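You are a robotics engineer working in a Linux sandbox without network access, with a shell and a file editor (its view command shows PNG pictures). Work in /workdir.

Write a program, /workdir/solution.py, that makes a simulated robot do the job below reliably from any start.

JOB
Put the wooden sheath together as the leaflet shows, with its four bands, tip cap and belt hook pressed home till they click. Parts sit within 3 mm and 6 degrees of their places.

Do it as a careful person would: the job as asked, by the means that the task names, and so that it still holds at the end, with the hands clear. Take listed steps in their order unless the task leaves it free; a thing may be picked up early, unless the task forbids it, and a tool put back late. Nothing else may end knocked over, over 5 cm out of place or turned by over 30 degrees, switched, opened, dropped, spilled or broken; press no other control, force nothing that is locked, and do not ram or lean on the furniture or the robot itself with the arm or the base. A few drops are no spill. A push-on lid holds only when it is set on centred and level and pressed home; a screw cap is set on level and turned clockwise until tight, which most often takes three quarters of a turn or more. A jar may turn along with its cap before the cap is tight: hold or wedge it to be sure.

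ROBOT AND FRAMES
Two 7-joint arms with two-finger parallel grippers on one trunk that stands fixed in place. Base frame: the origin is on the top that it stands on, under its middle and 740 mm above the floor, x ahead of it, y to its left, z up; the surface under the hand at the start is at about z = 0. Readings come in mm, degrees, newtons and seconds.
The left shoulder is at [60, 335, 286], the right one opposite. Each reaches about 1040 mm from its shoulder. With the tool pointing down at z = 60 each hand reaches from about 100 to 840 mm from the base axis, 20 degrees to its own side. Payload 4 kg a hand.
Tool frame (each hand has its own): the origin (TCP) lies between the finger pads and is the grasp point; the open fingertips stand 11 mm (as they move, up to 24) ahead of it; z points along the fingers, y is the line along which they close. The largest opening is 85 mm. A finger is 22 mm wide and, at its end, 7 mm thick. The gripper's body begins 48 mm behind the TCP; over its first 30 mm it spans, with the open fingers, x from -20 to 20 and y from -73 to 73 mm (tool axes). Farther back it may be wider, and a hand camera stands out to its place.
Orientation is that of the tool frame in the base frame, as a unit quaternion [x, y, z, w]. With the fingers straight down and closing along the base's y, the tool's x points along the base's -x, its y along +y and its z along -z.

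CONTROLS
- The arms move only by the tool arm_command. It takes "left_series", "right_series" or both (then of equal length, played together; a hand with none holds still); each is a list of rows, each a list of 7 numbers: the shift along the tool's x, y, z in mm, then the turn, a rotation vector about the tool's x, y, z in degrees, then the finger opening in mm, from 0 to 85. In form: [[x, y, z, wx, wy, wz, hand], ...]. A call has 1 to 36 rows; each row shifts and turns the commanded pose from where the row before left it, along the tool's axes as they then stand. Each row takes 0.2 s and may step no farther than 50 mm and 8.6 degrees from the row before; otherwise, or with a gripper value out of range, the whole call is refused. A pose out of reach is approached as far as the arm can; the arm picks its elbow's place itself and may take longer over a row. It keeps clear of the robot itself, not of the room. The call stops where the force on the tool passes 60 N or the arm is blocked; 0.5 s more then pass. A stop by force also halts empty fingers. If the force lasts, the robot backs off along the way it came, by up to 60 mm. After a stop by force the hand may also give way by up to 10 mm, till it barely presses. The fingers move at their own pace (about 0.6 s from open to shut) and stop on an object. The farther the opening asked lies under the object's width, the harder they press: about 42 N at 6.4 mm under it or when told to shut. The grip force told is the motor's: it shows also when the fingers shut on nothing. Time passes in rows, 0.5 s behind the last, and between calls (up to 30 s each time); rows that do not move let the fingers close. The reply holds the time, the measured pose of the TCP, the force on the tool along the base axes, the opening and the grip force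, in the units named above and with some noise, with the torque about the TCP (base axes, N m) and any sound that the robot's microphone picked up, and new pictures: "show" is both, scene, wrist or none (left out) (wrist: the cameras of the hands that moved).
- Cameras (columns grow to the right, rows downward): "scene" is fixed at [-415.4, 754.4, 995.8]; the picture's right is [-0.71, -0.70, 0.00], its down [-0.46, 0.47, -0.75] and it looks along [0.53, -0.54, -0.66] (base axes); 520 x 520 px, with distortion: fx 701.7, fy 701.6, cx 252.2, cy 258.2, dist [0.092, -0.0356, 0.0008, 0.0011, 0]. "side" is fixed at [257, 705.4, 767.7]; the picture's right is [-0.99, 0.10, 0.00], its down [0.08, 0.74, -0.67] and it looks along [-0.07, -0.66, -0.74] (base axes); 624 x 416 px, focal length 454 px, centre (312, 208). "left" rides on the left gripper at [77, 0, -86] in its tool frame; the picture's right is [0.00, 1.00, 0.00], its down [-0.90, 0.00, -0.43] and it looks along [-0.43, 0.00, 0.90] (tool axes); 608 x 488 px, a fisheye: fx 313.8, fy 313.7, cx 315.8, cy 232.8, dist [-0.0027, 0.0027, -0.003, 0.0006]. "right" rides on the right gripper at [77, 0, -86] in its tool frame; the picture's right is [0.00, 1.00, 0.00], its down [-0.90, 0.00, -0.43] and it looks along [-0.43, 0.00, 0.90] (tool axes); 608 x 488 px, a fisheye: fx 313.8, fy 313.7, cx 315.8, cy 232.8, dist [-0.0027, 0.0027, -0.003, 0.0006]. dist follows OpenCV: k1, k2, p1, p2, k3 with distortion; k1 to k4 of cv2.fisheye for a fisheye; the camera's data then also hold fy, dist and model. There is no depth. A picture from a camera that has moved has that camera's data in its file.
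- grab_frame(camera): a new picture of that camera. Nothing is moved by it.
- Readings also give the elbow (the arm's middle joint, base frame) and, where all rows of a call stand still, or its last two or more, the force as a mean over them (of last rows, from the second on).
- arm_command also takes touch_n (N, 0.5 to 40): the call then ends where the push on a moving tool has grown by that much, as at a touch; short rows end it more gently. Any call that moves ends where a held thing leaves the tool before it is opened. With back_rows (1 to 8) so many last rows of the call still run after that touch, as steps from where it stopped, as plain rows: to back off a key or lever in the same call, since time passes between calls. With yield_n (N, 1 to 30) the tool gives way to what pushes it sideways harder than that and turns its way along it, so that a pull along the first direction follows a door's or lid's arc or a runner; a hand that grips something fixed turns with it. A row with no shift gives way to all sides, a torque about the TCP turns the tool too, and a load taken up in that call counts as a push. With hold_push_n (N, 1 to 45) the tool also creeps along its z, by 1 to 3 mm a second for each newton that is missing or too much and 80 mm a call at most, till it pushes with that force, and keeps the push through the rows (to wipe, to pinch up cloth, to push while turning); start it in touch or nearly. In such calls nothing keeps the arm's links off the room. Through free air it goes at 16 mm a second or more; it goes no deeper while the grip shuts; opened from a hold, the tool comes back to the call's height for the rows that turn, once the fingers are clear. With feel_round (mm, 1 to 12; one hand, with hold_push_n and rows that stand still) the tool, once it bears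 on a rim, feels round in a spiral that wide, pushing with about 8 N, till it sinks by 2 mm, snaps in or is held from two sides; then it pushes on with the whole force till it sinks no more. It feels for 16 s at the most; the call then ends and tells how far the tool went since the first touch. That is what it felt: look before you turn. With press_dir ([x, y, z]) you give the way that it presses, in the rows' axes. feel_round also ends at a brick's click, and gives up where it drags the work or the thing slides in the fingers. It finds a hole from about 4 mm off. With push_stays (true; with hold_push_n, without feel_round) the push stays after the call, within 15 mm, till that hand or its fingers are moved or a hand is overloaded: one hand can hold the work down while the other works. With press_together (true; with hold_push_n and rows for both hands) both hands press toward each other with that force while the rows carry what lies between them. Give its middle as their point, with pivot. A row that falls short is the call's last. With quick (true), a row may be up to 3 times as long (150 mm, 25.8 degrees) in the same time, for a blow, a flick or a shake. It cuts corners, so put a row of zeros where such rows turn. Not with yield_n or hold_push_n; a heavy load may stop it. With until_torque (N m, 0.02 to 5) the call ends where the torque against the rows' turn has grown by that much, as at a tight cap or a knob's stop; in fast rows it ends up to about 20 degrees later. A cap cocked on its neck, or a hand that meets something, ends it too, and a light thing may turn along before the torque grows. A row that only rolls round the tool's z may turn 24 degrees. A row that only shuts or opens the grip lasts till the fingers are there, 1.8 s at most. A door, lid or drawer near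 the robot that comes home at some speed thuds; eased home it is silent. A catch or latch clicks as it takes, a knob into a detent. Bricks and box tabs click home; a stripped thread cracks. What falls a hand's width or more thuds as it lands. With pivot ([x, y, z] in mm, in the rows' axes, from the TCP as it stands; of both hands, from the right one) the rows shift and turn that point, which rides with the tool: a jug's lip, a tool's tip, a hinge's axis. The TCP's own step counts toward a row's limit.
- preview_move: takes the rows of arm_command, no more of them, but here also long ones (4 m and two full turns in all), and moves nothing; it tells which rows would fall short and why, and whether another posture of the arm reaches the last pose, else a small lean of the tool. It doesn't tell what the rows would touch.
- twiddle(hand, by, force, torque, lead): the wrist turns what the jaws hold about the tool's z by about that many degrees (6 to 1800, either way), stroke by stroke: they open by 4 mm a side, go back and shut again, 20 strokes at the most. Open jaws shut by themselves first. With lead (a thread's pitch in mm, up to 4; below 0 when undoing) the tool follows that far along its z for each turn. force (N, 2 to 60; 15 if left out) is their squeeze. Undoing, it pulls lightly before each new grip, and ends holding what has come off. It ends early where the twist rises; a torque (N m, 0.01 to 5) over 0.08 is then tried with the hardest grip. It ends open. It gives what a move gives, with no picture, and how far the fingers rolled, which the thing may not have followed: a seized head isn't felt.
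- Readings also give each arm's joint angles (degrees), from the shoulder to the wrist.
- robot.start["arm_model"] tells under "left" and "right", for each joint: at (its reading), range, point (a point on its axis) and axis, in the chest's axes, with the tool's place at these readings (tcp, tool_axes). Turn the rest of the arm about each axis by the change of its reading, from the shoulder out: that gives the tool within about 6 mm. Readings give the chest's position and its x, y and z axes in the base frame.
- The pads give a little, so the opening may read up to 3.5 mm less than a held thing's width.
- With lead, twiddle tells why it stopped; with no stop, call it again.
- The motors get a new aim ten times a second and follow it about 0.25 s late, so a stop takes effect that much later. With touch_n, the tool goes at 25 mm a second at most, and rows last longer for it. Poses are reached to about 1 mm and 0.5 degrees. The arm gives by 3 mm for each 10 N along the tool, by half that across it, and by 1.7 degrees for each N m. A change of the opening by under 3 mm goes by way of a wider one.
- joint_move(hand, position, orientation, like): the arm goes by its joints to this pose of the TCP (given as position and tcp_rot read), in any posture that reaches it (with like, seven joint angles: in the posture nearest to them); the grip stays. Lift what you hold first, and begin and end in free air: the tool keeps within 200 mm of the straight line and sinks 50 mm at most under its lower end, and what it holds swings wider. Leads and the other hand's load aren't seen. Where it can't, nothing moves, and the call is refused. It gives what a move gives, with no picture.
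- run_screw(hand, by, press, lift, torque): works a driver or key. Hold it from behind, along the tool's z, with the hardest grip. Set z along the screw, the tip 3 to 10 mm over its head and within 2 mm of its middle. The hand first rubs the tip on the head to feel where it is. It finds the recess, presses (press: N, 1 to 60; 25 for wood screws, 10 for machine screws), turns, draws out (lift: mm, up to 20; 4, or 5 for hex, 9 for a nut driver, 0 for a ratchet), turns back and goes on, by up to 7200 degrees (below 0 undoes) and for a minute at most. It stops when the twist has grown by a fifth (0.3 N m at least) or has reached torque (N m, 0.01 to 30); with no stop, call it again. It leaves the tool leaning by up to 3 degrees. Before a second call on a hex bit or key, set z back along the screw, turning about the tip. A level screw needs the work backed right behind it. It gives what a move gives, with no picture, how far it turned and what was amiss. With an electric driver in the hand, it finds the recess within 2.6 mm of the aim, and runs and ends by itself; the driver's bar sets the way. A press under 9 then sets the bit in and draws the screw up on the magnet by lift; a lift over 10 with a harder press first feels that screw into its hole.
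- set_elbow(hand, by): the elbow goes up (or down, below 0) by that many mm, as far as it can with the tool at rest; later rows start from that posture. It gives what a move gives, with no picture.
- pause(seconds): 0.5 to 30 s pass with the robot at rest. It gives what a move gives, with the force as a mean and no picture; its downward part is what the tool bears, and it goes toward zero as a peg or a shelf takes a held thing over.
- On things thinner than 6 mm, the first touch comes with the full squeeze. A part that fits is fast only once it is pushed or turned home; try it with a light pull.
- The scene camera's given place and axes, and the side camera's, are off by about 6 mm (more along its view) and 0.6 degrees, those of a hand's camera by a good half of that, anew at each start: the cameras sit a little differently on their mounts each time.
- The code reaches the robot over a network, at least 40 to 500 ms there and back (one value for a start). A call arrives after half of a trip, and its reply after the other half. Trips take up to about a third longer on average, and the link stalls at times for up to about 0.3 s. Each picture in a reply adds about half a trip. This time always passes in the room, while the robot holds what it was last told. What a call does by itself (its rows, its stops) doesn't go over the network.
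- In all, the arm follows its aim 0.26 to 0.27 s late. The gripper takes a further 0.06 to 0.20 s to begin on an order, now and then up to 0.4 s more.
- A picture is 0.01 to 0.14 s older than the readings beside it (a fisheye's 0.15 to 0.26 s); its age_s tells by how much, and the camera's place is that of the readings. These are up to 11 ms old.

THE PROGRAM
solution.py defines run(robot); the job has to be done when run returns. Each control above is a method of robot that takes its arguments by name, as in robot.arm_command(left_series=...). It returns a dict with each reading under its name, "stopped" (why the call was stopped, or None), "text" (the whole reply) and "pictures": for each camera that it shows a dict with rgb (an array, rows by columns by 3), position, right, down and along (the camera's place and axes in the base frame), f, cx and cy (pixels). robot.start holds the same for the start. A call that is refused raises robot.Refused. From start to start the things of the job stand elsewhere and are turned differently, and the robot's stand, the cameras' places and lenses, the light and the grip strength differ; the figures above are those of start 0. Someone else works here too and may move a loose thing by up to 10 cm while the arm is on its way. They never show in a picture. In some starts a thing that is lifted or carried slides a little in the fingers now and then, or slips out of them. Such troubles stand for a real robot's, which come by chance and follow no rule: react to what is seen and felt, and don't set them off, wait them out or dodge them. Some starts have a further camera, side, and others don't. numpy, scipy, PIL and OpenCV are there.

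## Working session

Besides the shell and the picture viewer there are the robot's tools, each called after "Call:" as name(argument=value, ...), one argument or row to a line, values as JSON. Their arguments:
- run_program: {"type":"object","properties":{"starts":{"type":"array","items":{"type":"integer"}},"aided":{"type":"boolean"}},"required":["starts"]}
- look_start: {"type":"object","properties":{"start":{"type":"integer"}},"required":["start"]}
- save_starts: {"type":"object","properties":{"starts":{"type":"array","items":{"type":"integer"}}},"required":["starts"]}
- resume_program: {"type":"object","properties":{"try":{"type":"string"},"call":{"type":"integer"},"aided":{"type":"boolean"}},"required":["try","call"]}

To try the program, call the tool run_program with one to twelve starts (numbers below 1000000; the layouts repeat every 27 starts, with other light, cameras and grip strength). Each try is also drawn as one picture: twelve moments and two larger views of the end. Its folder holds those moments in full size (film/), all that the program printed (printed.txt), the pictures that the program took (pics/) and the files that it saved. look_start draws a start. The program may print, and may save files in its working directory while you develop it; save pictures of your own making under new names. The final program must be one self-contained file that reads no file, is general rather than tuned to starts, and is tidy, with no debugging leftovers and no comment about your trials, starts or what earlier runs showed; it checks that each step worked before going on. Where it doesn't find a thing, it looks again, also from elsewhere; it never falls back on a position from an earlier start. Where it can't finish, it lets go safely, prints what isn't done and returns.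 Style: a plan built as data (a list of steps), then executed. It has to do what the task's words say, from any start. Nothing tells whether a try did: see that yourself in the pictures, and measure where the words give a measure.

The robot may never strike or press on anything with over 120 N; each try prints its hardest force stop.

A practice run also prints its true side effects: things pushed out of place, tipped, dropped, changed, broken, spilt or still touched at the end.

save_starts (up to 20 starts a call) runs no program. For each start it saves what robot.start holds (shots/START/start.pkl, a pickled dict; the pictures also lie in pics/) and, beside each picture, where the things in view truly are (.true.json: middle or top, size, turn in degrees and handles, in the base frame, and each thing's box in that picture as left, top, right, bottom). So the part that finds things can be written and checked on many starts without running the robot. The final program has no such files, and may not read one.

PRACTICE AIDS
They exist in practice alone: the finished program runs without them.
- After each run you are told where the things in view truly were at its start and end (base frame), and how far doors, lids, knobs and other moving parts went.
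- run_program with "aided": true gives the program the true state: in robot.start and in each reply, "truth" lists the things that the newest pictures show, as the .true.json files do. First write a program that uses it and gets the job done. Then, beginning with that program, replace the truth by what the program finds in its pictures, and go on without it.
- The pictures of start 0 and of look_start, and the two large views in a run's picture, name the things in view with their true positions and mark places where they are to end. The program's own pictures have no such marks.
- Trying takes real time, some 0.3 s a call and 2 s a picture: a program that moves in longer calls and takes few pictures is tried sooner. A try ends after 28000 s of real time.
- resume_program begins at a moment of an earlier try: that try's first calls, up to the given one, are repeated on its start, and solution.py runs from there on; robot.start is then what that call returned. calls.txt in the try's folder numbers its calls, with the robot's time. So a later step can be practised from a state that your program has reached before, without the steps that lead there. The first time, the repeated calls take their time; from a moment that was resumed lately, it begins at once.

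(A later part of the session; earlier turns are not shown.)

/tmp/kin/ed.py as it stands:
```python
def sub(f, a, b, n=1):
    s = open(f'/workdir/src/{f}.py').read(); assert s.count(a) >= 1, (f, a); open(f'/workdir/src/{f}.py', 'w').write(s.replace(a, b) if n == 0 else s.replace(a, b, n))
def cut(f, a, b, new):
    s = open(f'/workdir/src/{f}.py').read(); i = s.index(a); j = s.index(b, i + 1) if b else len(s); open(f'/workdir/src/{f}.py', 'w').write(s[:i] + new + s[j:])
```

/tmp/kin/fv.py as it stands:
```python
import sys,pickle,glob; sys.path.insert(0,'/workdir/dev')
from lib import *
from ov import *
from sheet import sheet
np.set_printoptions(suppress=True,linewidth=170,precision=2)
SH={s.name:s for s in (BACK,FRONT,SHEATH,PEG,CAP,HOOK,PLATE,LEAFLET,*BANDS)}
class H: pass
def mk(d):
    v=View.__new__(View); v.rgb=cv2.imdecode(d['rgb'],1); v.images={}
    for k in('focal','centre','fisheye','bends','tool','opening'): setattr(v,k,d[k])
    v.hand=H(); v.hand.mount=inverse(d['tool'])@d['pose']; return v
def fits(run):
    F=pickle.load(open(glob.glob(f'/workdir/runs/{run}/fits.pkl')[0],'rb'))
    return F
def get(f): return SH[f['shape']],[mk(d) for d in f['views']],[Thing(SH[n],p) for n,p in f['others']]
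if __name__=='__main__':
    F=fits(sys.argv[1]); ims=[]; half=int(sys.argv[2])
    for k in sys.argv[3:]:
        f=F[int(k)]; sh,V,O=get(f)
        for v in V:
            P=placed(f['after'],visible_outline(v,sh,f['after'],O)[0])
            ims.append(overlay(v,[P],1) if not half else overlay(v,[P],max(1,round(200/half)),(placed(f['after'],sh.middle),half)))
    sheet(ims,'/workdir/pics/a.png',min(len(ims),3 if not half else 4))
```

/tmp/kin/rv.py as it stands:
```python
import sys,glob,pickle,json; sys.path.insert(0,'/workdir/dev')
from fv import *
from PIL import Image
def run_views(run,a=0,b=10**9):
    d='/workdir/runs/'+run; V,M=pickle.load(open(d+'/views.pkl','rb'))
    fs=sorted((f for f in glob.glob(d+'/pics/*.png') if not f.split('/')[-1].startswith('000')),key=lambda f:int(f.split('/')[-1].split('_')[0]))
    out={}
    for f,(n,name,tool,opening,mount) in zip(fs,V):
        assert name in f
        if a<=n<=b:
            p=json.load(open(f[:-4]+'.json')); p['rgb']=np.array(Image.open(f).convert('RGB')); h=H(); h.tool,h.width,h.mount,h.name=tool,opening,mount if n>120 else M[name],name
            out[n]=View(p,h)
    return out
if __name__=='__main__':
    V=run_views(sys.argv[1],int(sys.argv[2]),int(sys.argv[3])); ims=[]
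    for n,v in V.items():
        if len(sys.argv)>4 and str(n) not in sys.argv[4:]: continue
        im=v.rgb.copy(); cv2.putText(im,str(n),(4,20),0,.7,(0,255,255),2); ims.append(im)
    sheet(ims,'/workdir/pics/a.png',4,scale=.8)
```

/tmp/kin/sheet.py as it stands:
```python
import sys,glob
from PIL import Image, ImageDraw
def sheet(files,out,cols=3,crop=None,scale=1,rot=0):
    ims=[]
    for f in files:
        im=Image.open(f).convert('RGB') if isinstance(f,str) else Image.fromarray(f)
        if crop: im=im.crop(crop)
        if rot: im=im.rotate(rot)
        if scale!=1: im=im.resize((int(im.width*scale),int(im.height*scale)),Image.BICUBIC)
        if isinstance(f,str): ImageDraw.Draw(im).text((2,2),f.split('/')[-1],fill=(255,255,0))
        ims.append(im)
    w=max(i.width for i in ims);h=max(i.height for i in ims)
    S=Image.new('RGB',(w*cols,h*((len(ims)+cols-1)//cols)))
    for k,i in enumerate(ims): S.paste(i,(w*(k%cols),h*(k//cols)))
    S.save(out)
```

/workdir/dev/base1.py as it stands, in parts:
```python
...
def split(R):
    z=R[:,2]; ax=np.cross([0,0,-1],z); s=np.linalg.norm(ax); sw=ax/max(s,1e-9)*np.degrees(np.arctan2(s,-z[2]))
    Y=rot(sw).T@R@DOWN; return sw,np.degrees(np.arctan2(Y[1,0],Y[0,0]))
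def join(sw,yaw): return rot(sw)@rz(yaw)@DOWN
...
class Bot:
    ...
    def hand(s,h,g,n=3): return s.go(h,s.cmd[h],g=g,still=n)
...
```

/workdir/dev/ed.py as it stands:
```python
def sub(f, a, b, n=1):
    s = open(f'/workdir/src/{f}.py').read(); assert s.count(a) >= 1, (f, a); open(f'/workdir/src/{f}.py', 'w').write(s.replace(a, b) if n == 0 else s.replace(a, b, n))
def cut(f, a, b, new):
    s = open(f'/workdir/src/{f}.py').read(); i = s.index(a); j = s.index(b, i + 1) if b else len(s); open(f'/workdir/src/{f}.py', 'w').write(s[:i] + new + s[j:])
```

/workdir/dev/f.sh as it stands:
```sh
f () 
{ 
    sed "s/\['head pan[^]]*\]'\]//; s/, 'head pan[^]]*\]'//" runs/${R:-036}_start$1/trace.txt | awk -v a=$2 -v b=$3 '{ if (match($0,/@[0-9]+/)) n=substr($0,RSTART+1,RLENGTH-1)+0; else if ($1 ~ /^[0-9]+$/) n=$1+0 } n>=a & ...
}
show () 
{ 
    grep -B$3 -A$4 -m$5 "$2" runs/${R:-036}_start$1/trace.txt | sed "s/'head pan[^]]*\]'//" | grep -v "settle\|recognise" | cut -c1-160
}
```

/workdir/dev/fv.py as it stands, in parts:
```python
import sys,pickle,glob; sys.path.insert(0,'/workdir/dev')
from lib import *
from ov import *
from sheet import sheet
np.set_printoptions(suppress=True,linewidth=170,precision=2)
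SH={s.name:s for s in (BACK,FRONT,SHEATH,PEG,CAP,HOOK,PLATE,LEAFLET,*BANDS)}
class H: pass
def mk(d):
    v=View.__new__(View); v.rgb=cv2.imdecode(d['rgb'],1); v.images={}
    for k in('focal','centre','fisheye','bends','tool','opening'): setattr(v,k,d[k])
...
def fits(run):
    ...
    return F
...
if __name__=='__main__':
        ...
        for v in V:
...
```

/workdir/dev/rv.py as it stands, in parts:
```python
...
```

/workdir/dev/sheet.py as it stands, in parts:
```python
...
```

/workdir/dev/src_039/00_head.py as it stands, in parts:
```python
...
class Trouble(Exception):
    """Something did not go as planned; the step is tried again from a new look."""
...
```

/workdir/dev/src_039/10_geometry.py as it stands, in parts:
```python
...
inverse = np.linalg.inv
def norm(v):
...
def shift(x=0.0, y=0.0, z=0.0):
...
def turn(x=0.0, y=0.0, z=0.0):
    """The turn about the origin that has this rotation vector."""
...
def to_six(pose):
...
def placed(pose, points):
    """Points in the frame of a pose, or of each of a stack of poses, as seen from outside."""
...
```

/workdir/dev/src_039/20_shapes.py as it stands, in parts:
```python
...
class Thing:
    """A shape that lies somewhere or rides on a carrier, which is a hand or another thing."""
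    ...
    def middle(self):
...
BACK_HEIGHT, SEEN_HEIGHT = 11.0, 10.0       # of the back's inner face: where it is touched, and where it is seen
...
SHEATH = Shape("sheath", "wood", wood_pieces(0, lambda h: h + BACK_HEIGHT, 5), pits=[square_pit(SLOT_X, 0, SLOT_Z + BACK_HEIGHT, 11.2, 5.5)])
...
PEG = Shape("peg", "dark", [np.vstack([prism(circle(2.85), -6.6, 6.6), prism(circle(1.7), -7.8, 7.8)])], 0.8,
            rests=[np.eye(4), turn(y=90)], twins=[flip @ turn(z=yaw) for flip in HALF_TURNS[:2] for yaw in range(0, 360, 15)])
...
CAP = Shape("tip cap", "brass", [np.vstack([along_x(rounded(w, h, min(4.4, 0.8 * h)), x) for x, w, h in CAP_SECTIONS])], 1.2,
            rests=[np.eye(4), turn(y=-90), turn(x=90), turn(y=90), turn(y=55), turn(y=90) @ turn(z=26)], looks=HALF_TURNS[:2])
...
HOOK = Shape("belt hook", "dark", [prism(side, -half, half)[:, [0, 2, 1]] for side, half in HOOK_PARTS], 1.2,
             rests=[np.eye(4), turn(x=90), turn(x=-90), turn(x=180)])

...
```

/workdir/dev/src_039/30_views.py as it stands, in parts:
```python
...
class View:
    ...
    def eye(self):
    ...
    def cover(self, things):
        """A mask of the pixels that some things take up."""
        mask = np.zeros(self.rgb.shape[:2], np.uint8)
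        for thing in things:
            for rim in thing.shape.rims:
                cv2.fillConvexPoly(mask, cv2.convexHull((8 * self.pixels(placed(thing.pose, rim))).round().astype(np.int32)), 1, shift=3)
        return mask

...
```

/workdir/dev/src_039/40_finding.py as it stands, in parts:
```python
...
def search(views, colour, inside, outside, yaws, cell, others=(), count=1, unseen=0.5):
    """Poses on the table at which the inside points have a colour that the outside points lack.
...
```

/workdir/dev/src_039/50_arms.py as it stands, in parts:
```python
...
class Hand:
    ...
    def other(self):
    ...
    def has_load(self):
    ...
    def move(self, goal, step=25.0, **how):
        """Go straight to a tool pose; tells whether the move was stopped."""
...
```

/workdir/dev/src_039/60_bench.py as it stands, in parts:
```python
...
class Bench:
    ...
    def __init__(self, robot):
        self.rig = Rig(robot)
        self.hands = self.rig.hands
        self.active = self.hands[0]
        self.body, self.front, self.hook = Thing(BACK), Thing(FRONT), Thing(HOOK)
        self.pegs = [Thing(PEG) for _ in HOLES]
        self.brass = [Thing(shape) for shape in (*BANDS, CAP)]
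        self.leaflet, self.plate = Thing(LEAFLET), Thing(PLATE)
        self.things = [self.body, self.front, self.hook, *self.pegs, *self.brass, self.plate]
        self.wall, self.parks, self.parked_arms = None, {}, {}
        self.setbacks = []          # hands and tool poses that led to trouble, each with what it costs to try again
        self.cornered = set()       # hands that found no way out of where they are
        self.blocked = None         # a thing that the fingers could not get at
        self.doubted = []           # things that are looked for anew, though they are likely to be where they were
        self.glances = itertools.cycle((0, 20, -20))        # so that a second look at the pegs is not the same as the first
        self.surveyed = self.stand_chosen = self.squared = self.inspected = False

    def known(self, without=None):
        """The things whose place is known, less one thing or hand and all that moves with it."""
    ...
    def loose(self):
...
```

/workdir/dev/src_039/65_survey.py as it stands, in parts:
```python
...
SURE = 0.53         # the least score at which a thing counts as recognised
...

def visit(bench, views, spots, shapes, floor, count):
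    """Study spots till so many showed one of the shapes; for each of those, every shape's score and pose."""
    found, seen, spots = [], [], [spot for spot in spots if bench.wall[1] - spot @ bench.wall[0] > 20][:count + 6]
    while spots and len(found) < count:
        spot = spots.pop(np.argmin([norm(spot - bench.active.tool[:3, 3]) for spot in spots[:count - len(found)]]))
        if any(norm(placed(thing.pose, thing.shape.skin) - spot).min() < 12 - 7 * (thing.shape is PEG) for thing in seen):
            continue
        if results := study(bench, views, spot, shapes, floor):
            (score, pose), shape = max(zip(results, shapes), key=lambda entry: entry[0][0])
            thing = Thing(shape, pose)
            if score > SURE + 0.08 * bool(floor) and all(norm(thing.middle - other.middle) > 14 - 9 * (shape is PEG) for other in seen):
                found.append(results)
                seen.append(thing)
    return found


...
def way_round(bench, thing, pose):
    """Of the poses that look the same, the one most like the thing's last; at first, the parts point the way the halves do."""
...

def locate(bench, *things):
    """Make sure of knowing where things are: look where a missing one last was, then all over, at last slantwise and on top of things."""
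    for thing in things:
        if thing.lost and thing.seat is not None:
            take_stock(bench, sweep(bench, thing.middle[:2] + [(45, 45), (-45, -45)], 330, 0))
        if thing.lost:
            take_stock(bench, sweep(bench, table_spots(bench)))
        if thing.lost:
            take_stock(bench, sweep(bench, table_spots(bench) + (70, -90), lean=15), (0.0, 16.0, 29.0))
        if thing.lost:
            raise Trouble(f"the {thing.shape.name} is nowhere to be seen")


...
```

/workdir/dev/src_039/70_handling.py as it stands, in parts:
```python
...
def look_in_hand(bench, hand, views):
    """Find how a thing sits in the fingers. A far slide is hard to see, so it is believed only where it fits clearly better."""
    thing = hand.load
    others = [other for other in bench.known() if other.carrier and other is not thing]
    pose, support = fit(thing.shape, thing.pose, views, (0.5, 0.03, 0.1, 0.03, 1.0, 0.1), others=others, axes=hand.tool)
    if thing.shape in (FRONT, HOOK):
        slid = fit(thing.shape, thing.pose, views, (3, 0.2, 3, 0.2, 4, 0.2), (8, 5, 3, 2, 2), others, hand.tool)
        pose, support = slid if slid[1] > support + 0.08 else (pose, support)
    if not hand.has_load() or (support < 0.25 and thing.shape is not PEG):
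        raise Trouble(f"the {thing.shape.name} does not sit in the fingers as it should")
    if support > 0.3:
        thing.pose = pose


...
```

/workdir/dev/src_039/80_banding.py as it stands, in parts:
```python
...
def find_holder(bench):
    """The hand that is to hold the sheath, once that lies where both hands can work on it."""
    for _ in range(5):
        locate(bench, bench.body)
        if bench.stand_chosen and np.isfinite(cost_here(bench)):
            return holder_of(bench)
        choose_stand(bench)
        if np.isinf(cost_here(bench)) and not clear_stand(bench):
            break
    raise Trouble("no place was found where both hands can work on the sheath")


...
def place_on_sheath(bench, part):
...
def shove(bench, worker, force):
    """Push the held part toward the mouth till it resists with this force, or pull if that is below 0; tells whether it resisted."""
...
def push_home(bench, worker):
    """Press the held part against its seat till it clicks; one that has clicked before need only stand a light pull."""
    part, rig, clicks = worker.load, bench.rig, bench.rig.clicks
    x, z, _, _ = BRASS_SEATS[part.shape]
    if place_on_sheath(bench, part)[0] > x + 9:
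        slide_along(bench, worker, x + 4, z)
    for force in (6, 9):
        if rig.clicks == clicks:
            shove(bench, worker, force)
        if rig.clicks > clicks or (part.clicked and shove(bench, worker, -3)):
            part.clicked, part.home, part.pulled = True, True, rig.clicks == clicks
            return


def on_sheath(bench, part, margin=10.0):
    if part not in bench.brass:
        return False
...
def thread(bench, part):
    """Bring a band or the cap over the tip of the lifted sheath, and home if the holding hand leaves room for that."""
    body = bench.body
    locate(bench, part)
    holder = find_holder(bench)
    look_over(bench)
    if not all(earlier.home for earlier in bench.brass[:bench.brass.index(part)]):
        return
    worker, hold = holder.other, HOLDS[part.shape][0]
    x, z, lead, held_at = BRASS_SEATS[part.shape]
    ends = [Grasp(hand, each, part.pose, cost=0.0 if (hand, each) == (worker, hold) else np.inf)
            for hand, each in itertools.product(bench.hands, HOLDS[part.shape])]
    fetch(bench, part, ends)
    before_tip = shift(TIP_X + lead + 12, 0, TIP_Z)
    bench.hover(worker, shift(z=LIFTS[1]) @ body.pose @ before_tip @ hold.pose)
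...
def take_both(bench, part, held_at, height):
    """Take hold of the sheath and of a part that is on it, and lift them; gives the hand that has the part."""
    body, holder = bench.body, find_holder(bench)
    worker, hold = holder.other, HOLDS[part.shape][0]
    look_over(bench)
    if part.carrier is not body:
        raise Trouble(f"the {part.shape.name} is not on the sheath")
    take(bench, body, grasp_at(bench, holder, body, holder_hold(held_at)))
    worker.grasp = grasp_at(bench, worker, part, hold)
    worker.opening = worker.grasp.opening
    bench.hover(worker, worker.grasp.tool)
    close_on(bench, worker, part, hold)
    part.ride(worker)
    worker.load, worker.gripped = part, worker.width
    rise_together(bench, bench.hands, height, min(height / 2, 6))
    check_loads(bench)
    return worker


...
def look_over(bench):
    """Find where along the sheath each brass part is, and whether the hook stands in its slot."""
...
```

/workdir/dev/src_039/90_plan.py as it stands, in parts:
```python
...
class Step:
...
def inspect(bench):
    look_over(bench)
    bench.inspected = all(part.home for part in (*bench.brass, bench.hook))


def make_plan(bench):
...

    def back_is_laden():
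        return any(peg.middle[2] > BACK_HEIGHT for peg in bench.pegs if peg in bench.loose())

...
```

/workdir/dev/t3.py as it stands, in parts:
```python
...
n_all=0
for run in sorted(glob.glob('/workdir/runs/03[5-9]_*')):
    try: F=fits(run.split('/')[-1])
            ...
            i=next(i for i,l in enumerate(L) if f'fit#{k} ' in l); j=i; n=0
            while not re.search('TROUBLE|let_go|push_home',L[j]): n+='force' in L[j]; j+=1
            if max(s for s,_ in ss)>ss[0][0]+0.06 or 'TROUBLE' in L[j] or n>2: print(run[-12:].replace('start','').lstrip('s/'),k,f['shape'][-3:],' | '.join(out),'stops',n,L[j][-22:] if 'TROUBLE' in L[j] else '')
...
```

```bash
cd /workdir/dev; export OMP_NUM_THREADS=1; cat capstat.py; source f.sh; cd ..; R=039; grep -A22 "look_in_hand tip cap" runs/039_start165/trace.txt | cut -c1-150
```

```text
import glob,re,sys
for d in sorted(glob.glob('/workdir/runs/03[3-9]_*')+glob.glob('/workdir/runs/04*')):
    try: L=open(d+'/trace.txt').read().split('\n')
    except: continue
    for i,l in enumerate(L):
        if 'look_in_hand tip cap' in l:
            s=L[i-1]; j=i+1; stops=0; hand='?'
            while j<len(L) and not re.search('shove|TROUBLE|^==',L[j]):
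                if 'force' in L[j]: stops+=1
                m=re.match(r'\s+\d+ ([lr]) ',L[j])
                if m: hand=m.group(1)
                j+=1
            g=lambda l: re.search(r'fit#(\d+).*support (\S+) d (\[.*?\]) (\[.*?\])',l).groups()
            a,b=g(s),g(l); v=lambda t:[float(x) for x in t[1:-1].split()]
            print(d[-12:].replace('start','').lstrip('s/'),hand,'#'+a[0],'sh',a[1],v(a[2])[0],v(a[3])[1],'| cap',b[1],v(b[2])[0],v(b[3])[1],'| stops',stops,L[j][-20:] if j<len(L) else '')
    fit#54 look_in_hand tip cap support 0.65 d [0.3 0.0 0.0] [-0.0  0.3 -0.0] at [349.6 -61.0  57.5] -90.95 
      settle x4 [ 0.0 -0.3 -0.1] [-0.2 -0.0  0.1]
  slide_along @640 [339.3  -0.0   7.8] -> 327.0 8.0
      641 r [351.2 -55.9  71.4] F [-0.4 -0.8 -1.7] T [-1 -2  1] w 35.4 touch ['row 3 (right hand): force']
      643 r [351.3 -53.9  71.5] F [-0.9 -1.3 -0.3] T [ 1 -5 -3] w 35.4 touch ['row 3 (right hand): force']
      645 r [353.2 -51.7  68.9] F [ 0.5 -0.7 -0.9] T [-3  1  1] w 35.4 touch ['row 3 (right hand): force']
      647 r [354.9 -50.1  67.4] F [ 0.9 -0.4 -0.2] T [-3  1 -3] w 35.4 touch ['row 3 (right hand): force']
      649 r [354.3 -48.0  69.7] F [ 0.2 -1.3 -1.1] T [-1  0 -3] w 35.4 touch ['row 3 (right hand): force']
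      651 r [355.8 -40.1  65.8] F [-0.4 -0.3 -0.8] T [3 5 1] w 35.4 touch 
  push_home @651 
  slide_along @651 [327.3   0.2   6.3] -> 319.0 10.6
      652 r [355.5 -32.3  69.4] F [ 0.1 -1.1 -1.8] T [-5  0  5] w 35.4 touch 
  shove @652 6 from [319.7  -0.5   7.3]
      653 r [355.5 -32.3  69.5] F [-0.0 -0.8 -2.2] T [-9 -4  3] w 35.4  
      654 r [355.5 -32.3  69.0] F [-0.1 -0.2 -1.5] T [-1 -6 -1] w 35.4  
      655 r [356.5 -27.4  68.3] F [ 0.1 -0.5 -0.6] T [-13  -7   1] w 35.4 touch ['row 11 (right hand): force']
  shove @655 9 from [317.5  -0.0   8.5]
      656 r [356.3 -27.4  68.5] F [-0.3 -0.9 -2.5] T [-17  -8   1] w 35.4  
      657 r [354.8 -27.5  67.1] F [ 0.6  1.3 -0.8] T [ -8 -13  -4] w 35.4  
      658 r [355.8 -27.9  66.7] F [ 0.0  0.4 -0.3] T [-8 -6  2] w 35.4  
      659 r [356.4 -21.1  66.1] F [ 0.4  0.1 -1.7] T [-16   5   1] w 35.4 touch ['row 18 (right hand): force']
  lay_down @659 
      660 l [355.8 142.5  31.1] F [-0.5  3.1 -1.7] T [-11  10  -6] w 48.4 touch 
```

```bash
cd /workdir/dev; export OMP_NUM_THREADS=1; cat > t4.py <<'E'
from fv import *
import glob
for run in sorted(glob.glob('/workdir/runs/03[5-9]_*')+glob.glob('/workdir/runs/04*')):
    try: F=fits(run.split('/')[-1])
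    except: continue
    L=open(run+'/trace.txt').read().split('\n')
    for k,f in enumerate(F):
        if f['who']=='look_in_hand' and f['shape']=='tip cap':
            g=F[k-1]; B=inverse(g['after'])
            dm=(B@f['after'])[:3,3]-(B@f['before'])[:3,3]; dt=placed(g['after'],(335,0,10))[2]-placed(g['before'],(335,0,10))[2]
            pitch=to_six(B@f['before'])[4]
            i=next(i for i,l in enumerate(L) if f'fit#{k} ' in l); j=i; n=0; Fz=[]
            while not re.search('TROUBLE|let_go|push_home',L[j]):
                n+='force' in L[j]; m=re.search(r' F \[(.*?)\]',L[j]); j+=1
                if m: Fz.append(float(m.group(1).split()[2]))
            sh=[]
            while not re.search('TROUBLE|lay_down',L[j]):
                m=re.search(r'shove.*\[(.*?)\]',L[j]); m2=re.search(r' F \[(.*?)\]',L[j]); j+=1
                if m: sh.append(m.group(1).split()[2])
                if m2 and len(sh)==1: sh.append('F'+m2.group(1).split()[2])
            print(run[-12:].replace('start','').lstrip('s/'),f'mouth {dm[2]:.1f} tip {dt:.1f} s{g["support"]:.2f} stops',n,Fz[:1],' '.join(sh))
E
python t4.py
```

```text
035_0 mouth -0.3 tip 0.8 s0.65 stops 10 [-1.1] 11.8 F-2.9 12.1
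035_1 mouth -0.5 tip 1.4 s0.47 stops 0 [-1.9] 9.5 F-2.2
035_16 mouth -0.8 tip 0.9 s0.58 stops 0 [-2.3] 9.8 F-0.8
035_18 mouth -0.7 tip 0.9 s0.56 stops 0 [-2.1] 9.4 F-1.6
035_20 mouth -0.8 tip 1.8 s0.65 stops 0 [-1.7] 8.7 F-0.8
035_3 mouth 0.0 tip 2.1 s0.62 stops 1 [-2.0] 7.3 F-0.9 7.5
035_6 mouth 0.3 tip 1.4 s0.60 stops 0 [-1.6] 10.3 F-1.8
036_10 mouth 0.3 tip 0.7 s0.68 stops 0 [-1.5] 9.7 F-1.0
036_12 mouth -0.0 tip 0.3 s0.66 stops 0 [-1.6] 9.9 F-1.6
036_13 mouth -1.2 tip 1.1 s0.68 stops 1 [-2.0] 9.3 F-0.9
036_14 mouth -1.2 tip 1.7 s0.60 stops 0 [-1.2] 8.6 F-1.1
036_17 mouth -1.0 tip 1.3 s0.62 stops 0 [-1.9] 8.6 F-0.6
036_18 mouth -0.6 tip 1.0 s0.54 stops 1 [-1.1] 9.2 F-1.4
036_2 mouth -0.4 tip 1.2 s0.65 stops 0 [-1.3] 9.5 F-1.2
036_24 mouth -0.8 tip 0.5 s0.64 stops 1 [-1.5] 8.0 F-0.8
036_25 mouth 0.7 tip 1.5 s0.62 stops 0 [-1.0] 10.9 F-1.6
036_4 mouth 0.8 tip 1.2 s0.68 stops 0 [-0.3] 9.8 F-1.5
036_5 mouth -1.5 tip 1.5 s0.58 stops 4 [-0.8] 10.1 F-1.2 10.9
036_7 mouth -0.2 tip 1.1 s0.52 stops 0 [-1.2] 9.8 F-1.4 10.0
038_136 mouth 0.0 tip 3.2 s0.51 stops 0 [-1.1] 
038_136 mouth 0.8 tip 1.2 s0.63 stops 10 [-0.9] 8.8 F-2.2
038_14 mouth -0.1 tip 1.6 s0.59 stops 0 [-1.3] 
038_14 mouth 0.7 tip 1.0 s0.60 stops 0 [-1.5] 8.4 F-1.5
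038_143 mouth -0.4 tip 1.4 s0.49 stops 0 [-1.4] 10.0 F-1.8
038_144 mouth -0.9 tip 1.6 s0.59 stops 0 [-1.9] 10.9 F-1.1
038_146 mouth -0.5 tip 2.1 s0.53 stops 0 [-1.4] 8.5 F-1.0
038_150 mouth -0.8 tip 1.4 s0.60 stops 0 [-0.6] 9.7 F-0.9
038_154 mouth -1.8 tip 0.7 s0.46 stops 0 [-0.7] 10.5 F-1.0
038_156 mouth -0.6 tip 1.5 s0.67 stops 0 [-1.8] 11.7 F-1.2
038_157 mouth -1.0 tip 1.3 s0.61 stops 4 [-2.0] 9.9 F-2.4
038_158 mouth -0.4 tip 0.9 s0.52 stops 4 [-1.7] 9.7 F-1.8
038_161 mouth -1.2 tip 2.0 s0.57 stops 0 [-1.8] 8.8 F-1.0
039_162 mouth -0.5 tip 1.0 s0.61 stops 2 [-0.8] 10.1 F-1.4 10.3
039_163 mouth -0.1 tip 1.8 s0.60 stops 0 [-0.8] 10.5 F-0.7
039_164 mouth -1.9 tip 0.9 s0.50 stops 8 [-0.5] 7.5 F-1.1 6.7
039_165 mouth -0.2 tip 1.2 s0.64 stops 5 [-1.7] 7.3 F-2.2 8.5
039_166 mouth -0.2 tip 0.9 s0.68 stops 0 [-0.6] 10.0 F-1.2
039_167 mouth -0.3 tip 1.1 s0.67 stops 2 [-2.2] 9.8 F-2.3 9.3
039_168 mouth -0.2 tip 2.5 s0.57 stops 2 [-2.0] 11.6 F-0.3 11.6
039_169 mouth 0.1 tip 1.3 s0.66 stops 2 [-1.2] 8.2 F-2.1 8.8
039_170 mouth -1.3 tip 1.2 s0.57 stops 0 [-1.1] 9.0 F-3.1
039_171 mouth 0.5 tip 0.9 s0.61 stops 0 [-1.1] 9.9 F-1.3
039_172 mouth 0.0 tip 0.5 s0.59 stops 0 [-0.3] 8.9 F-2.3 9.1
039_173 mouth 0.5 tip 0.8 s0.62 stops 2 [-1.1] 8.0 F-2.0 8.3
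```

```bash
cd /workdir; grep -n "TROUBLE\|^==\|take_stock\|recognise peg\|left the tool\|pegs \[" runs/039_start169/trace.txt | cut -c1-130 | sed -n 1,75p
```

```text
1:== find the leaflet @0 t=0 cpu=1
2:== look the table over @0 t=0 cpu=1
6:  take_stock @73 ['back', 'front', 'belt hook', 'peg', 'peg', 'peg', 'peg', 'band 1', 'band 2', 'band 3', 'band 4', 'tip cap', '
19:    recognise peg @116 [260.8 243.0   7.0] 0.25 [264.1 236.4   2.9] yaw -123 up 0
20:    recognise peg @119 [334.2 150.2   7.0] 0.80 [334.2 149.8   7.8] yaw 60 up 1
21:    recognise peg @122 [252.0  78.5   7.0] 0.79 [251.1  77.8   7.8] yaw 60 up 1
22:    recognise peg @126 [98.0 24.2  7.0] 0.84 [99.0 24.5  7.8] yaw 75 up 1
23:== lay the work where both hands get at it @126 t=212 cpu=13
24:== put peg 1 in @126 t=212 cpu=13
38:== put peg 2 in @149 t=250 cpu=14
52:== put peg 3 in @175 t=287 cpu=14
66:== put peg 4 in @200 t=322 cpu=15
68:    pegs [True, True, True, False]
69:  take_stock @231 ['peg']
70:    recognise peg @235 [260.8 243.0   7.0] 0.53 [259.9 241.0   7.8] yaw 45 up 1
71:  take_stock @257 ['peg']
72:    recognise peg @261 [260.8 244.8   7.0] 0.34 [248.2 237.3   2.8] yaw 91 up -0
73:    recognise peg @268 [-21.0  43.5   7.0] 0.13 [-23.3  21.2   2.9] yaw 101 up 0
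74:  TROUBLE the peg is nowhere to be seen @268
76:== put peg 4 in @272 t=440 cpu=19
78:    pegs [True, True, True, False]
79:  take_stock @303 ['peg']
80:    recognise peg @306 [ 189.0 -135.0   19.0] 0.32 [ 190.6 -122.4   18.8] yaw 30 up 1
81:    recognise peg @309 [260.8 243.0   7.0] 0.52 [259.5 240.7   7.8] yaw 15 up 1
82:    recognise peg @317 [108.5 376.0   7.0] 0.28 [ 91.2 367.1   2.8] yaw 81 up 0
83:  take_stock @337 ['peg']
84:    recognise peg @341 [260.8 241.2   7.0] 0.41 [260.2 241.5   7.8] yaw 90 up 1
85:    recognise peg @346 [-22.8 -56.2   7.0] -0.00 [-41.5 -66.7   7.8] yaw 0 up 1
86:  TROUBLE the peg is nowhere to be seen @346
88:== put peg 4 in @350 t=574 cpu=25
90:    pegs [True, True, True, False]
91:  take_stock @381 ['peg']
92:    recognise peg @385 [260.8 243.0   7.0] 0.54 [259.8 241.1   7.8] yaw 45 up 1
106:== lay the front on the pegs @410 t=672 cpu=27
108:    pegs [True, True, True, True]
124:== lay the work where both hands get at it @438 t=715 cpu=28
136:== slide band 1 on @457 t=749 cpu=28
180:== square the halves with band 1 @529 t=882 cpu=31
205:== slide band 2 on @566 t=958 cpu=31
251:== slide band 3 on @644 t=1099 cpu=33
297:== slide band 4 on @717 t=1232 cpu=34
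342:== slide tip cap on @791 t=1360 cpu=36
394:== press tip cap home @870 t=1502 cpu=38
417:== put the belt hook in @904 t=1560 cpu=38
432:== check the finished sheath @930 t=1602 cpu=38
```

```bash
cd /workdir; export OMP_NUM_THREADS=1; python dev/rv.py 039_start169 0 400 116 235 261 341
```

```text
(no output)
```

View /workdir/pics/a.png

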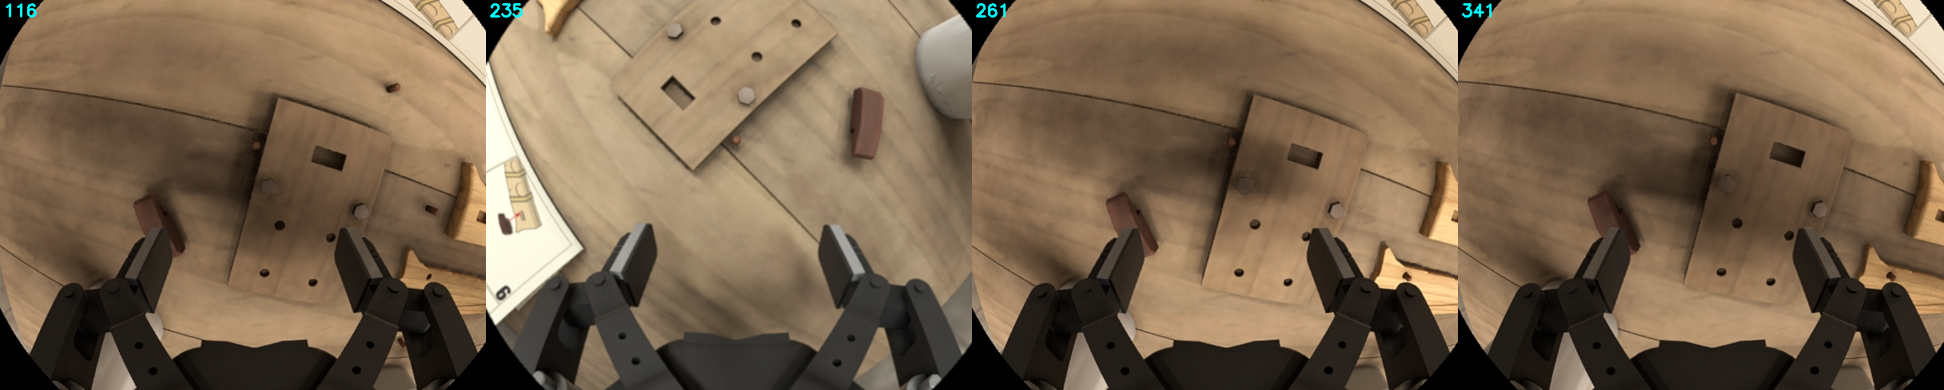

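```bash
cd /workdir/dev; export OMP_NUM_THREADS=1; cat > /tmp/e.py <<'E'
from ed import *
sub('20_shapes','rests=[np.eye(4), turn(x=90), turn(x=-90), turn(x=180)])','rests=[np.eye(4), turn(x=90), turn(x=-90), turn(x=180), turn(y=40), turn(y=-54), turn(y=-88)])')
sub('60_bench','''        self.glances =''','''        self.hunches = []           # scores and things for what was studied but not recognised
        self.glances =''')
sub('65_survey','''            if score > SURE + 0.08 * bool(floor) and all(norm(thing.middle - other.middle) > 14 - 9 * (shape is PEG) for other in seen):
                found.append(results)
                seen.append(thing)
''','''            if score < SURE and not floor:
                bench.hunches += [(score, Thing(shape, pose)) for (score, pose), shape in zip(results, shapes)]
            elif score > SURE + 0.08 * bool(floor) and is_apart(thing, seen):
                found.append(results)
                seen.append(thing)
''')
sub('65_survey','''def visit(''','''def is_apart(thing, others):
    return all(norm(thing.middle - other.middle) > (5 if thing.shape is PEG else 14) for other in others)


def visit(''')
sub('65_survey','''def locate(''','''def follow_hunch(bench, thing):
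    """Take the likeliest of what was not recognised for a missing thing; if that is a poor match, it will be made to lie anew."""
    hunches = [(score, other.pose) for score, other in bench.hunches if other.shape is thing.shape and is_apart(other, bench.known())]
    score, pose = max(hunches, key=lambda entry: entry[0], default=(0, None))
    if score < 0.3:
        raise Trouble(f"the {thing.shape.name} is nowhere to be seen")
    thing.pose = way_round(bench, thing, pose)
    thing.misses += 1 if score > 0.44 else 3


def locate(''')
sub('65_survey','''    for thing in things:
        if thing.lost and thing.seat is not None:''','''    for thing in things:
        bench.hunches = []
        if thing.lost and thing.seat is not None:''')
sub('65_survey','''        if thing.lost:
            raise Trouble(f"the {thing.shape.name} is nowhere to be seen")


def look_at''','''        if thing.lost:
            follow_hunch(bench, thing)


def look_at''')
sub('70_handling','''    if not hand.has_load() or (support < 0.25 and thing.shape is not PEG):
        raise Trouble''','''    least = {PEG: 0, CAP: 0.33}.get(thing.shape, 0.25)
    if not hand.has_load() or support < least or (thing.shape is CAP and norm(placed(pose, CAP.middle) - thing.middle) > 1.8):
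        raise Trouble''')
sub('70_handling','''    """Find how a thing sits in the fingers. A far slide is hard to see, so it is believed only where it fits clearly better."""''',
'''    """Find how a thing sits in the fingers.

    A far slide is hard to measure: it is believed only where it fits clearly better, and the cap is rather taken anew.
    """''')
sub('80_banding','''        locate(bench, bench.body)
        if bench.stand_chosen and''','''        look_over(bench)
        if bench.stand_chosen and''')
sub('80_banding','''    """The hand that is to hold the sheath, once that lies where both hands can work on it."""''','''    """The hand that is to hold the sheath, once that lies where both hands can work on it and has been looked over."""''')
sub('80_banding','''    holder = find_holder(bench)
    look_over(bench)
''','''    holder = find_holder(bench)
''')
sub('80_banding','''    look_over(bench)
    if part.carrier is not body:''','''    if part.carrier is not body:''')
sub('80_banding','''        if rig.clicks == clicks:
            shove(bench, worker, force)
        if rig.clicks > clicks or (part.clicked and shove(bench, worker, -3)):
            part.clicked, part.home, part.pulled = True, True, rig.clicks == clicks
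            return
''','''        if rig.clicks == clicks:
            shove(bench, worker, force)
        if rig.clicks > clicks or (part.clicked and shove(bench, worker, -3)):
            part.clicked, part.home, part.pulled = True, True, rig.clicks == clicks
            return
        if part.shape is CAP and place_on_sheath(bench, part)[0] < x - 10:
            worker.move(shift(*65 * bench.body.pose[:3, 0]) @ worker.tool, 5, touch_n=10)
            raise Trouble("the tip cap has missed the tip")
''')
sub('90_plan','''    def back_is_laden():
        return any(peg.middle[2] > BACK_HEIGHT for peg in bench.pegs if peg in bench.loose())''','''    def back_is_laden():
        return bench.body.shape is SHEATH or any(peg.middle[2] > BACK_HEIGHT for peg in bench.pegs if not peg.lost)''')
E
PYTHONPATH=. python /tmp/e.py; cd ..; grep -n "back_is_laden" -A2 src/90_plan.py | head; grep -n "pop\|TROUBLE\|^==" runs/039_start165/trace.txt runs/039_start172/trace.txt | grep -B2 -A6 "pop" | cut -c10-170
```

```text
24:    def back_is_laden():
25-        return bench.body.shape is SHEATH or any(peg.middle[2] > BACK_HEIGHT for peg in bench.pegs if not peg.lost)
26-
--
30:             Step("lay the work where both hands get at it", lambda: bench.stand_chosen or back_is_laden(), choose_stand)]
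31-    plan += [Step(f"put peg {count} in", lambda count=count: pegs_in() >= count, set_peg) for count in (1, 2, 3, 4)]
32-    plan += [Step("lay the front on the pegs", lambda: bench.body.shape is SHEATH, set_front)]
start165/trace.txt:365:== press tip cap home @664 t=1003 cpu=24
start165/trace.txt:387:== put the belt hook in @696 t=1053 cpu=24
start165/trace.txt:406:      732 r [354.5 274.2  58.0] F [ 0.5 -0.6  0.7] T [-2 -3  3] w 18.2 touch ['heard: pop', 'row 13 (right hand): force']
start165/trace.txt:408:== press band 1 home @735 t=1108 cpu=24
start165/trace.txt:432:== press the belt hook home @768 t=1160 cpu=24
start165/trace.txt:440:      783 r [354.6 278.9  73.2] F [-2.6 -2.7 12.0] T [-19   9  -6] w 0.0 touch ['heard: snap, pop']
start165/trace.txt:441:== press band 1 home @785 t=1188 cpu=25
start165/trace.txt:466:== check the finished sheath @818 t=1241 cpu=25
start172/trace.txt:1:== find the leaflet @0 t=0 cpu=1
start172/trace.txt:2:== look the table over @0 t=0 cpu=1
start172/trace.txt:23:== put peg 1 in @131 t=224 cpu=14
start172/trace.txt:37:== lay the work where both hands get at it @156 t=266 cpu=14

start172/trace.txt:394:== put the belt hook in @716 t=1296 cpu=27
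start172/trace.txt:428:== press the belt hook home @778 t=1409 cpu=28
start172/trace.txt:436:      788 r [350.5  53.9  73.8] F [-0.9  0.1  2.9] T [-5  3  1] w 0.0 touch ['heard: snap, pop', 'row 18 (right hand): force']
start172/trace.txt:437:== press band 1 home @790 t=1432 cpu=28
start172/trace.txt:468:== check the finished sheath @829 t=1502 cpu=29
```

```bash
cd /workdir/dev; cat > /tmp/e.py <<'E'
from ed import *
sub('90_plan','''    def back_is_laden():
        return bench.body.shape is SHEATH or any(peg.middle[2] > BACK_HEIGHT for peg in bench.pegs if not peg.lost)''','''    def back_may_stay():
        laden = any(peg.middle[2] > BACK_HEIGHT for peg in bench.pegs if peg in bench.loose())
        return laden or bench.stand_chosen or bench.body.shape is SHEATH''')
sub('90_plan','''Step("lay the work where both hands get at it", lambda: bench.stand_chosen or back_is_laden(), choose_stand)]''','''Step("lay the back where both hands get at it", back_may_stay, choose_stand)]''')
E
PYTHONPATH=. python /tmp/e.py; cd ..; sed -n 395,470p runs/039_start165/trace.txt | grep -v settle | cut -c1-150; grep -h heard runs/03[5-9]*/printed.txt | grep pop | cut -c1-200
```

```text
    fit#59 look_in_hand belt hook support 0.59 d [ 0.8  0.3 -0.6] [-0.1 -5.0  0.0] at [354.8 265.8  77.0] -89.57 
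    fit#60 confirm sheath support 0.56 d [ 1.2 -0.2  0.0] [-0.0  0.0 -0.1] at [362.5 145.7  16.5] -89.61 
  sink @713 
      714 r [353.6 274.3  72.8] F [ 1.1  0.8 -0.4] T [ 2 -1  0] w 18.2 touch 
      723 r [354.6 274.3  63.8] F [-0.2  0.1  1.7] T [4 3 1] w 18.2 touch ['row 7 (right hand): force']
      727 r [355.1 273.1  61.8] F [-0.5  0.7 -0.8] T [-2  0  0] w 18.2 touch ['row 8 (right hand): force']
      731 r [354.4 274.0  58.3] F [ 0.0 -1.8  2.2] T [-7 -4  0] w 18.2 touch 
  press_down @731 
      732 r [354.5 274.2  58.0] F [ 0.5 -0.6  0.7] T [-2 -3  3] w 18.2 touch ['heard: pop', 'row 13 (right hand): force']
  let_go @733 right F [0.7 0.5 1.0]
== press band 1 home @735 t=1108 cpu=24
    fit#61 confirm sheath support 0.87 d [-2.5  0.4 -0.0] [-0.0 -0.0  0.2] at [362.8 148.2  16.5] -89.40 
      likeness belt hook 0.76
      likeness belt hook 0.63
    home [0, 0, 0, 0, 0]    seats [1.0 1.0 1.0 1.0 0.0]
  take @739 sheath left lean 25 w58 open 74 cost 0.4 at [354.3 268.2  25.3] yaw -89
    fit#62 confirm sheath support 0.44 d [ 0.0 -0.4  0.0] [-0.0  0.0 -0.4] at [362.4 148.1  16.5] -89.84 
      747 l [354.7 268.3  40.5] F [-0.8  0.0 -0.5] T [ 2  2 -3] w 73.7 touch 
      749 l [355.0 268.7  27.1] F [0.3 0.6 0.4] T [1 1 4] w 73.7 touch 
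      755 r [354.6 221.5  39.6] F [ 0.5  0.0 -0.5] T [1 3 0] w 74.4 touch 
      758 r [354.7 220.5  24.8] F [-0.7  0.6 -0.2] T [1 1 1] w 74.4 touch 
  push_home @761 
  shove @761 6 from [79.4 -0.2 14.1]
      762 r [355.4 220.1  26.3] F [-0.3 -0.8 -0.6] T [0 5 0] w 57.8  
      763 r [355.1 223.2  25.7] F [ 1.2  0.3 -3.4] T [-1  0 -5] w 57.8 touch ['heard: snap', 'row 11 (right hand): force']
  lay_down @763 
  let_go @763 right F [ 1.2  0.3 -3.4]
      765 l [354.0 267.7  26.3] F [-0.7  0.4 -1.3] T [ 2 -2  8] w 57.4 touch 
      766 l [354.4 267.7  25.8] F [ 0.1 -0.2  2.5] T [-3  4  1] w 57.4 touch 
  let_go @766 left F [ 0.1 -0.2  2.5]
== press the belt hook home @768 t=1160 cpu=24
    fit#63 confirm sheath support 0.91 d [-0.2 -0.1 -0.0] [-0.0 -0.0  0.3] at [362.1 148.6  16.5] -89.48 
      likeness belt hook 0.77
      likeness belt hook 0.60
    home [1, 1, 1, 1, 1]    seats [0.0 0.0 0.0 0.0 0.0]
    fit#64 confirm sheath support 0.69 d [ 1.8 -1.0  0.0] [-0.0  0.0 -0.4] at [361.1 146.8  16.5] -89.91 
  press_down @782 
      783 r [354.6 278.9  73.2] F [-2.6 -2.7 12.0] T [-19   9  -6] w 0.0 touch ['heard: snap, pop']
== press band 1 home @785 t=1188 cpu=25
    fit#65 confirm sheath support 0.80 d [-1.9  1.6 -0.0] [-0.0 -0.0  0.3] at [362.7 148.7  16.5] -89.60 
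      likeness belt hook 0.78
      likeness belt hook 0.59
    home [0, 0, 0, 0, 0]    seats [1.5 0.5 0.0 0.5 0.0]
  take @788 sheath left lean 25 w58 open 74 cost 0.4 at [354.6 268.8  25.3] yaw -90
    fit#66 confirm sheath support 0.47 d [ 0.0 -0.2  0.0] [-0.0  0.0 -0.4] at [362.5 148.7  16.5] -90.00 
      796 l [356.0 269.7  41.3] F [ 0.0 -0.6  0.2] T [-2  0 -1] w 73.7 touch 
      798 l [354.8 269.3  27.1] F [ 0.0  0.5 -0.2] T [-1 -3  3] w 73.7 touch 
      804 r [355.8 221.3  39.7] F [-0.1  0.2 -0.1] T [0 0 1] w 74.1 touch 
      806 r [358.0 220.3  25.0] F [ 0.3 -0.3  0.0] T [ 1 -3  1] w 74.1 touch 
  push_home @810 
  shove @810 6 from [79.4 -0.3 14.4]
      811 r [355.2 220.8  25.7] F [ 0.1 -0.3 -1.6] T [0 2 1] w 57.8  
      812 r [354.9 221.1  24.6] F [-0.1 -0.2  0.1] T [-1  2  0] w 57.8  
      813 r [355.6 224.0  24.4] F [-0.2 -0.3 -0.1] T [-2  4  1] w 57.8 touch ['heard: snap', 'row 10 (right hand): force']
  lay_down @813 
  let_go @813 right F [-0.2 -0.3 -0.1]
      815 l [354.5 267.7  25.0] F [0.6 0.2 0.4] T [-5  6  6] w 57.2 touch 
      816 l [354.6 267.9  24.9] F [-0.7 -2.0  0.7] T [-2  6  2] w 57.2 touch 
  let_go @816 left F [-0.7 -2.0  0.7]
== check the finished sheath @818 t=1241 cpu=25
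    fit#67 confirm sheath support 0.93 d [-0.1 -0.4  0.0] [-0.0 -0.0 -0.2] at [362.1 148.2  16.5] -89.88 
      likeness belt hook 0.79
      likeness belt hook 0.60
    home [1, 1, 1, 1, 1]    seats [0.0 0.0 0.0 0.0 0.0]
cpu 102 heard snap@474 pop@475 snap@517 pop@518 snap@557 pop@558 snap@596 pop@597 snap@635 pop@638 snap@679 pop@680 snap@703 snap@841 snap@919 snap@973 snap@1044 snap@1079
cpu 104 heard snap@612 pop@614 snap@615 snap@688 snap@761 snap@835 snap@926 snap@957
cpu 98 heard snap@384 pop@386 snap@420 pop@421 snap@459 pop@460 snap@816 snap@888 snap@986 snap@1036
cpu 96 heard snap@434 pop@436 snap@477 snap@555 snap@636 snap@720 snap@799 snap@830
cpu 46 heard snap@466 snap@539 snap@619 snap@678 snap@913 snap@981 pop@1005 snap@1036
cpu 66 heard snap@369 snap@439 snap@487 snap@536 snap@685 snap@748 pop, pop@755 pop@812 snap@813 thud@817 pop@913 snap@914 pop@917
cpu 36 heard snap@461 snap@625 snap@693 snap@744 snap@827 pop@828 snap@1024 snap@1085
cpu 26 heard snap@378 snap@446 snap@517 snap@569 snap@691 pop@732 snap@763 snap, pop@783 snap@813
cpu 30 heard snap@376 snap@444 snap@515 snap@588 snap@711 snap, pop@788 snap@816
```

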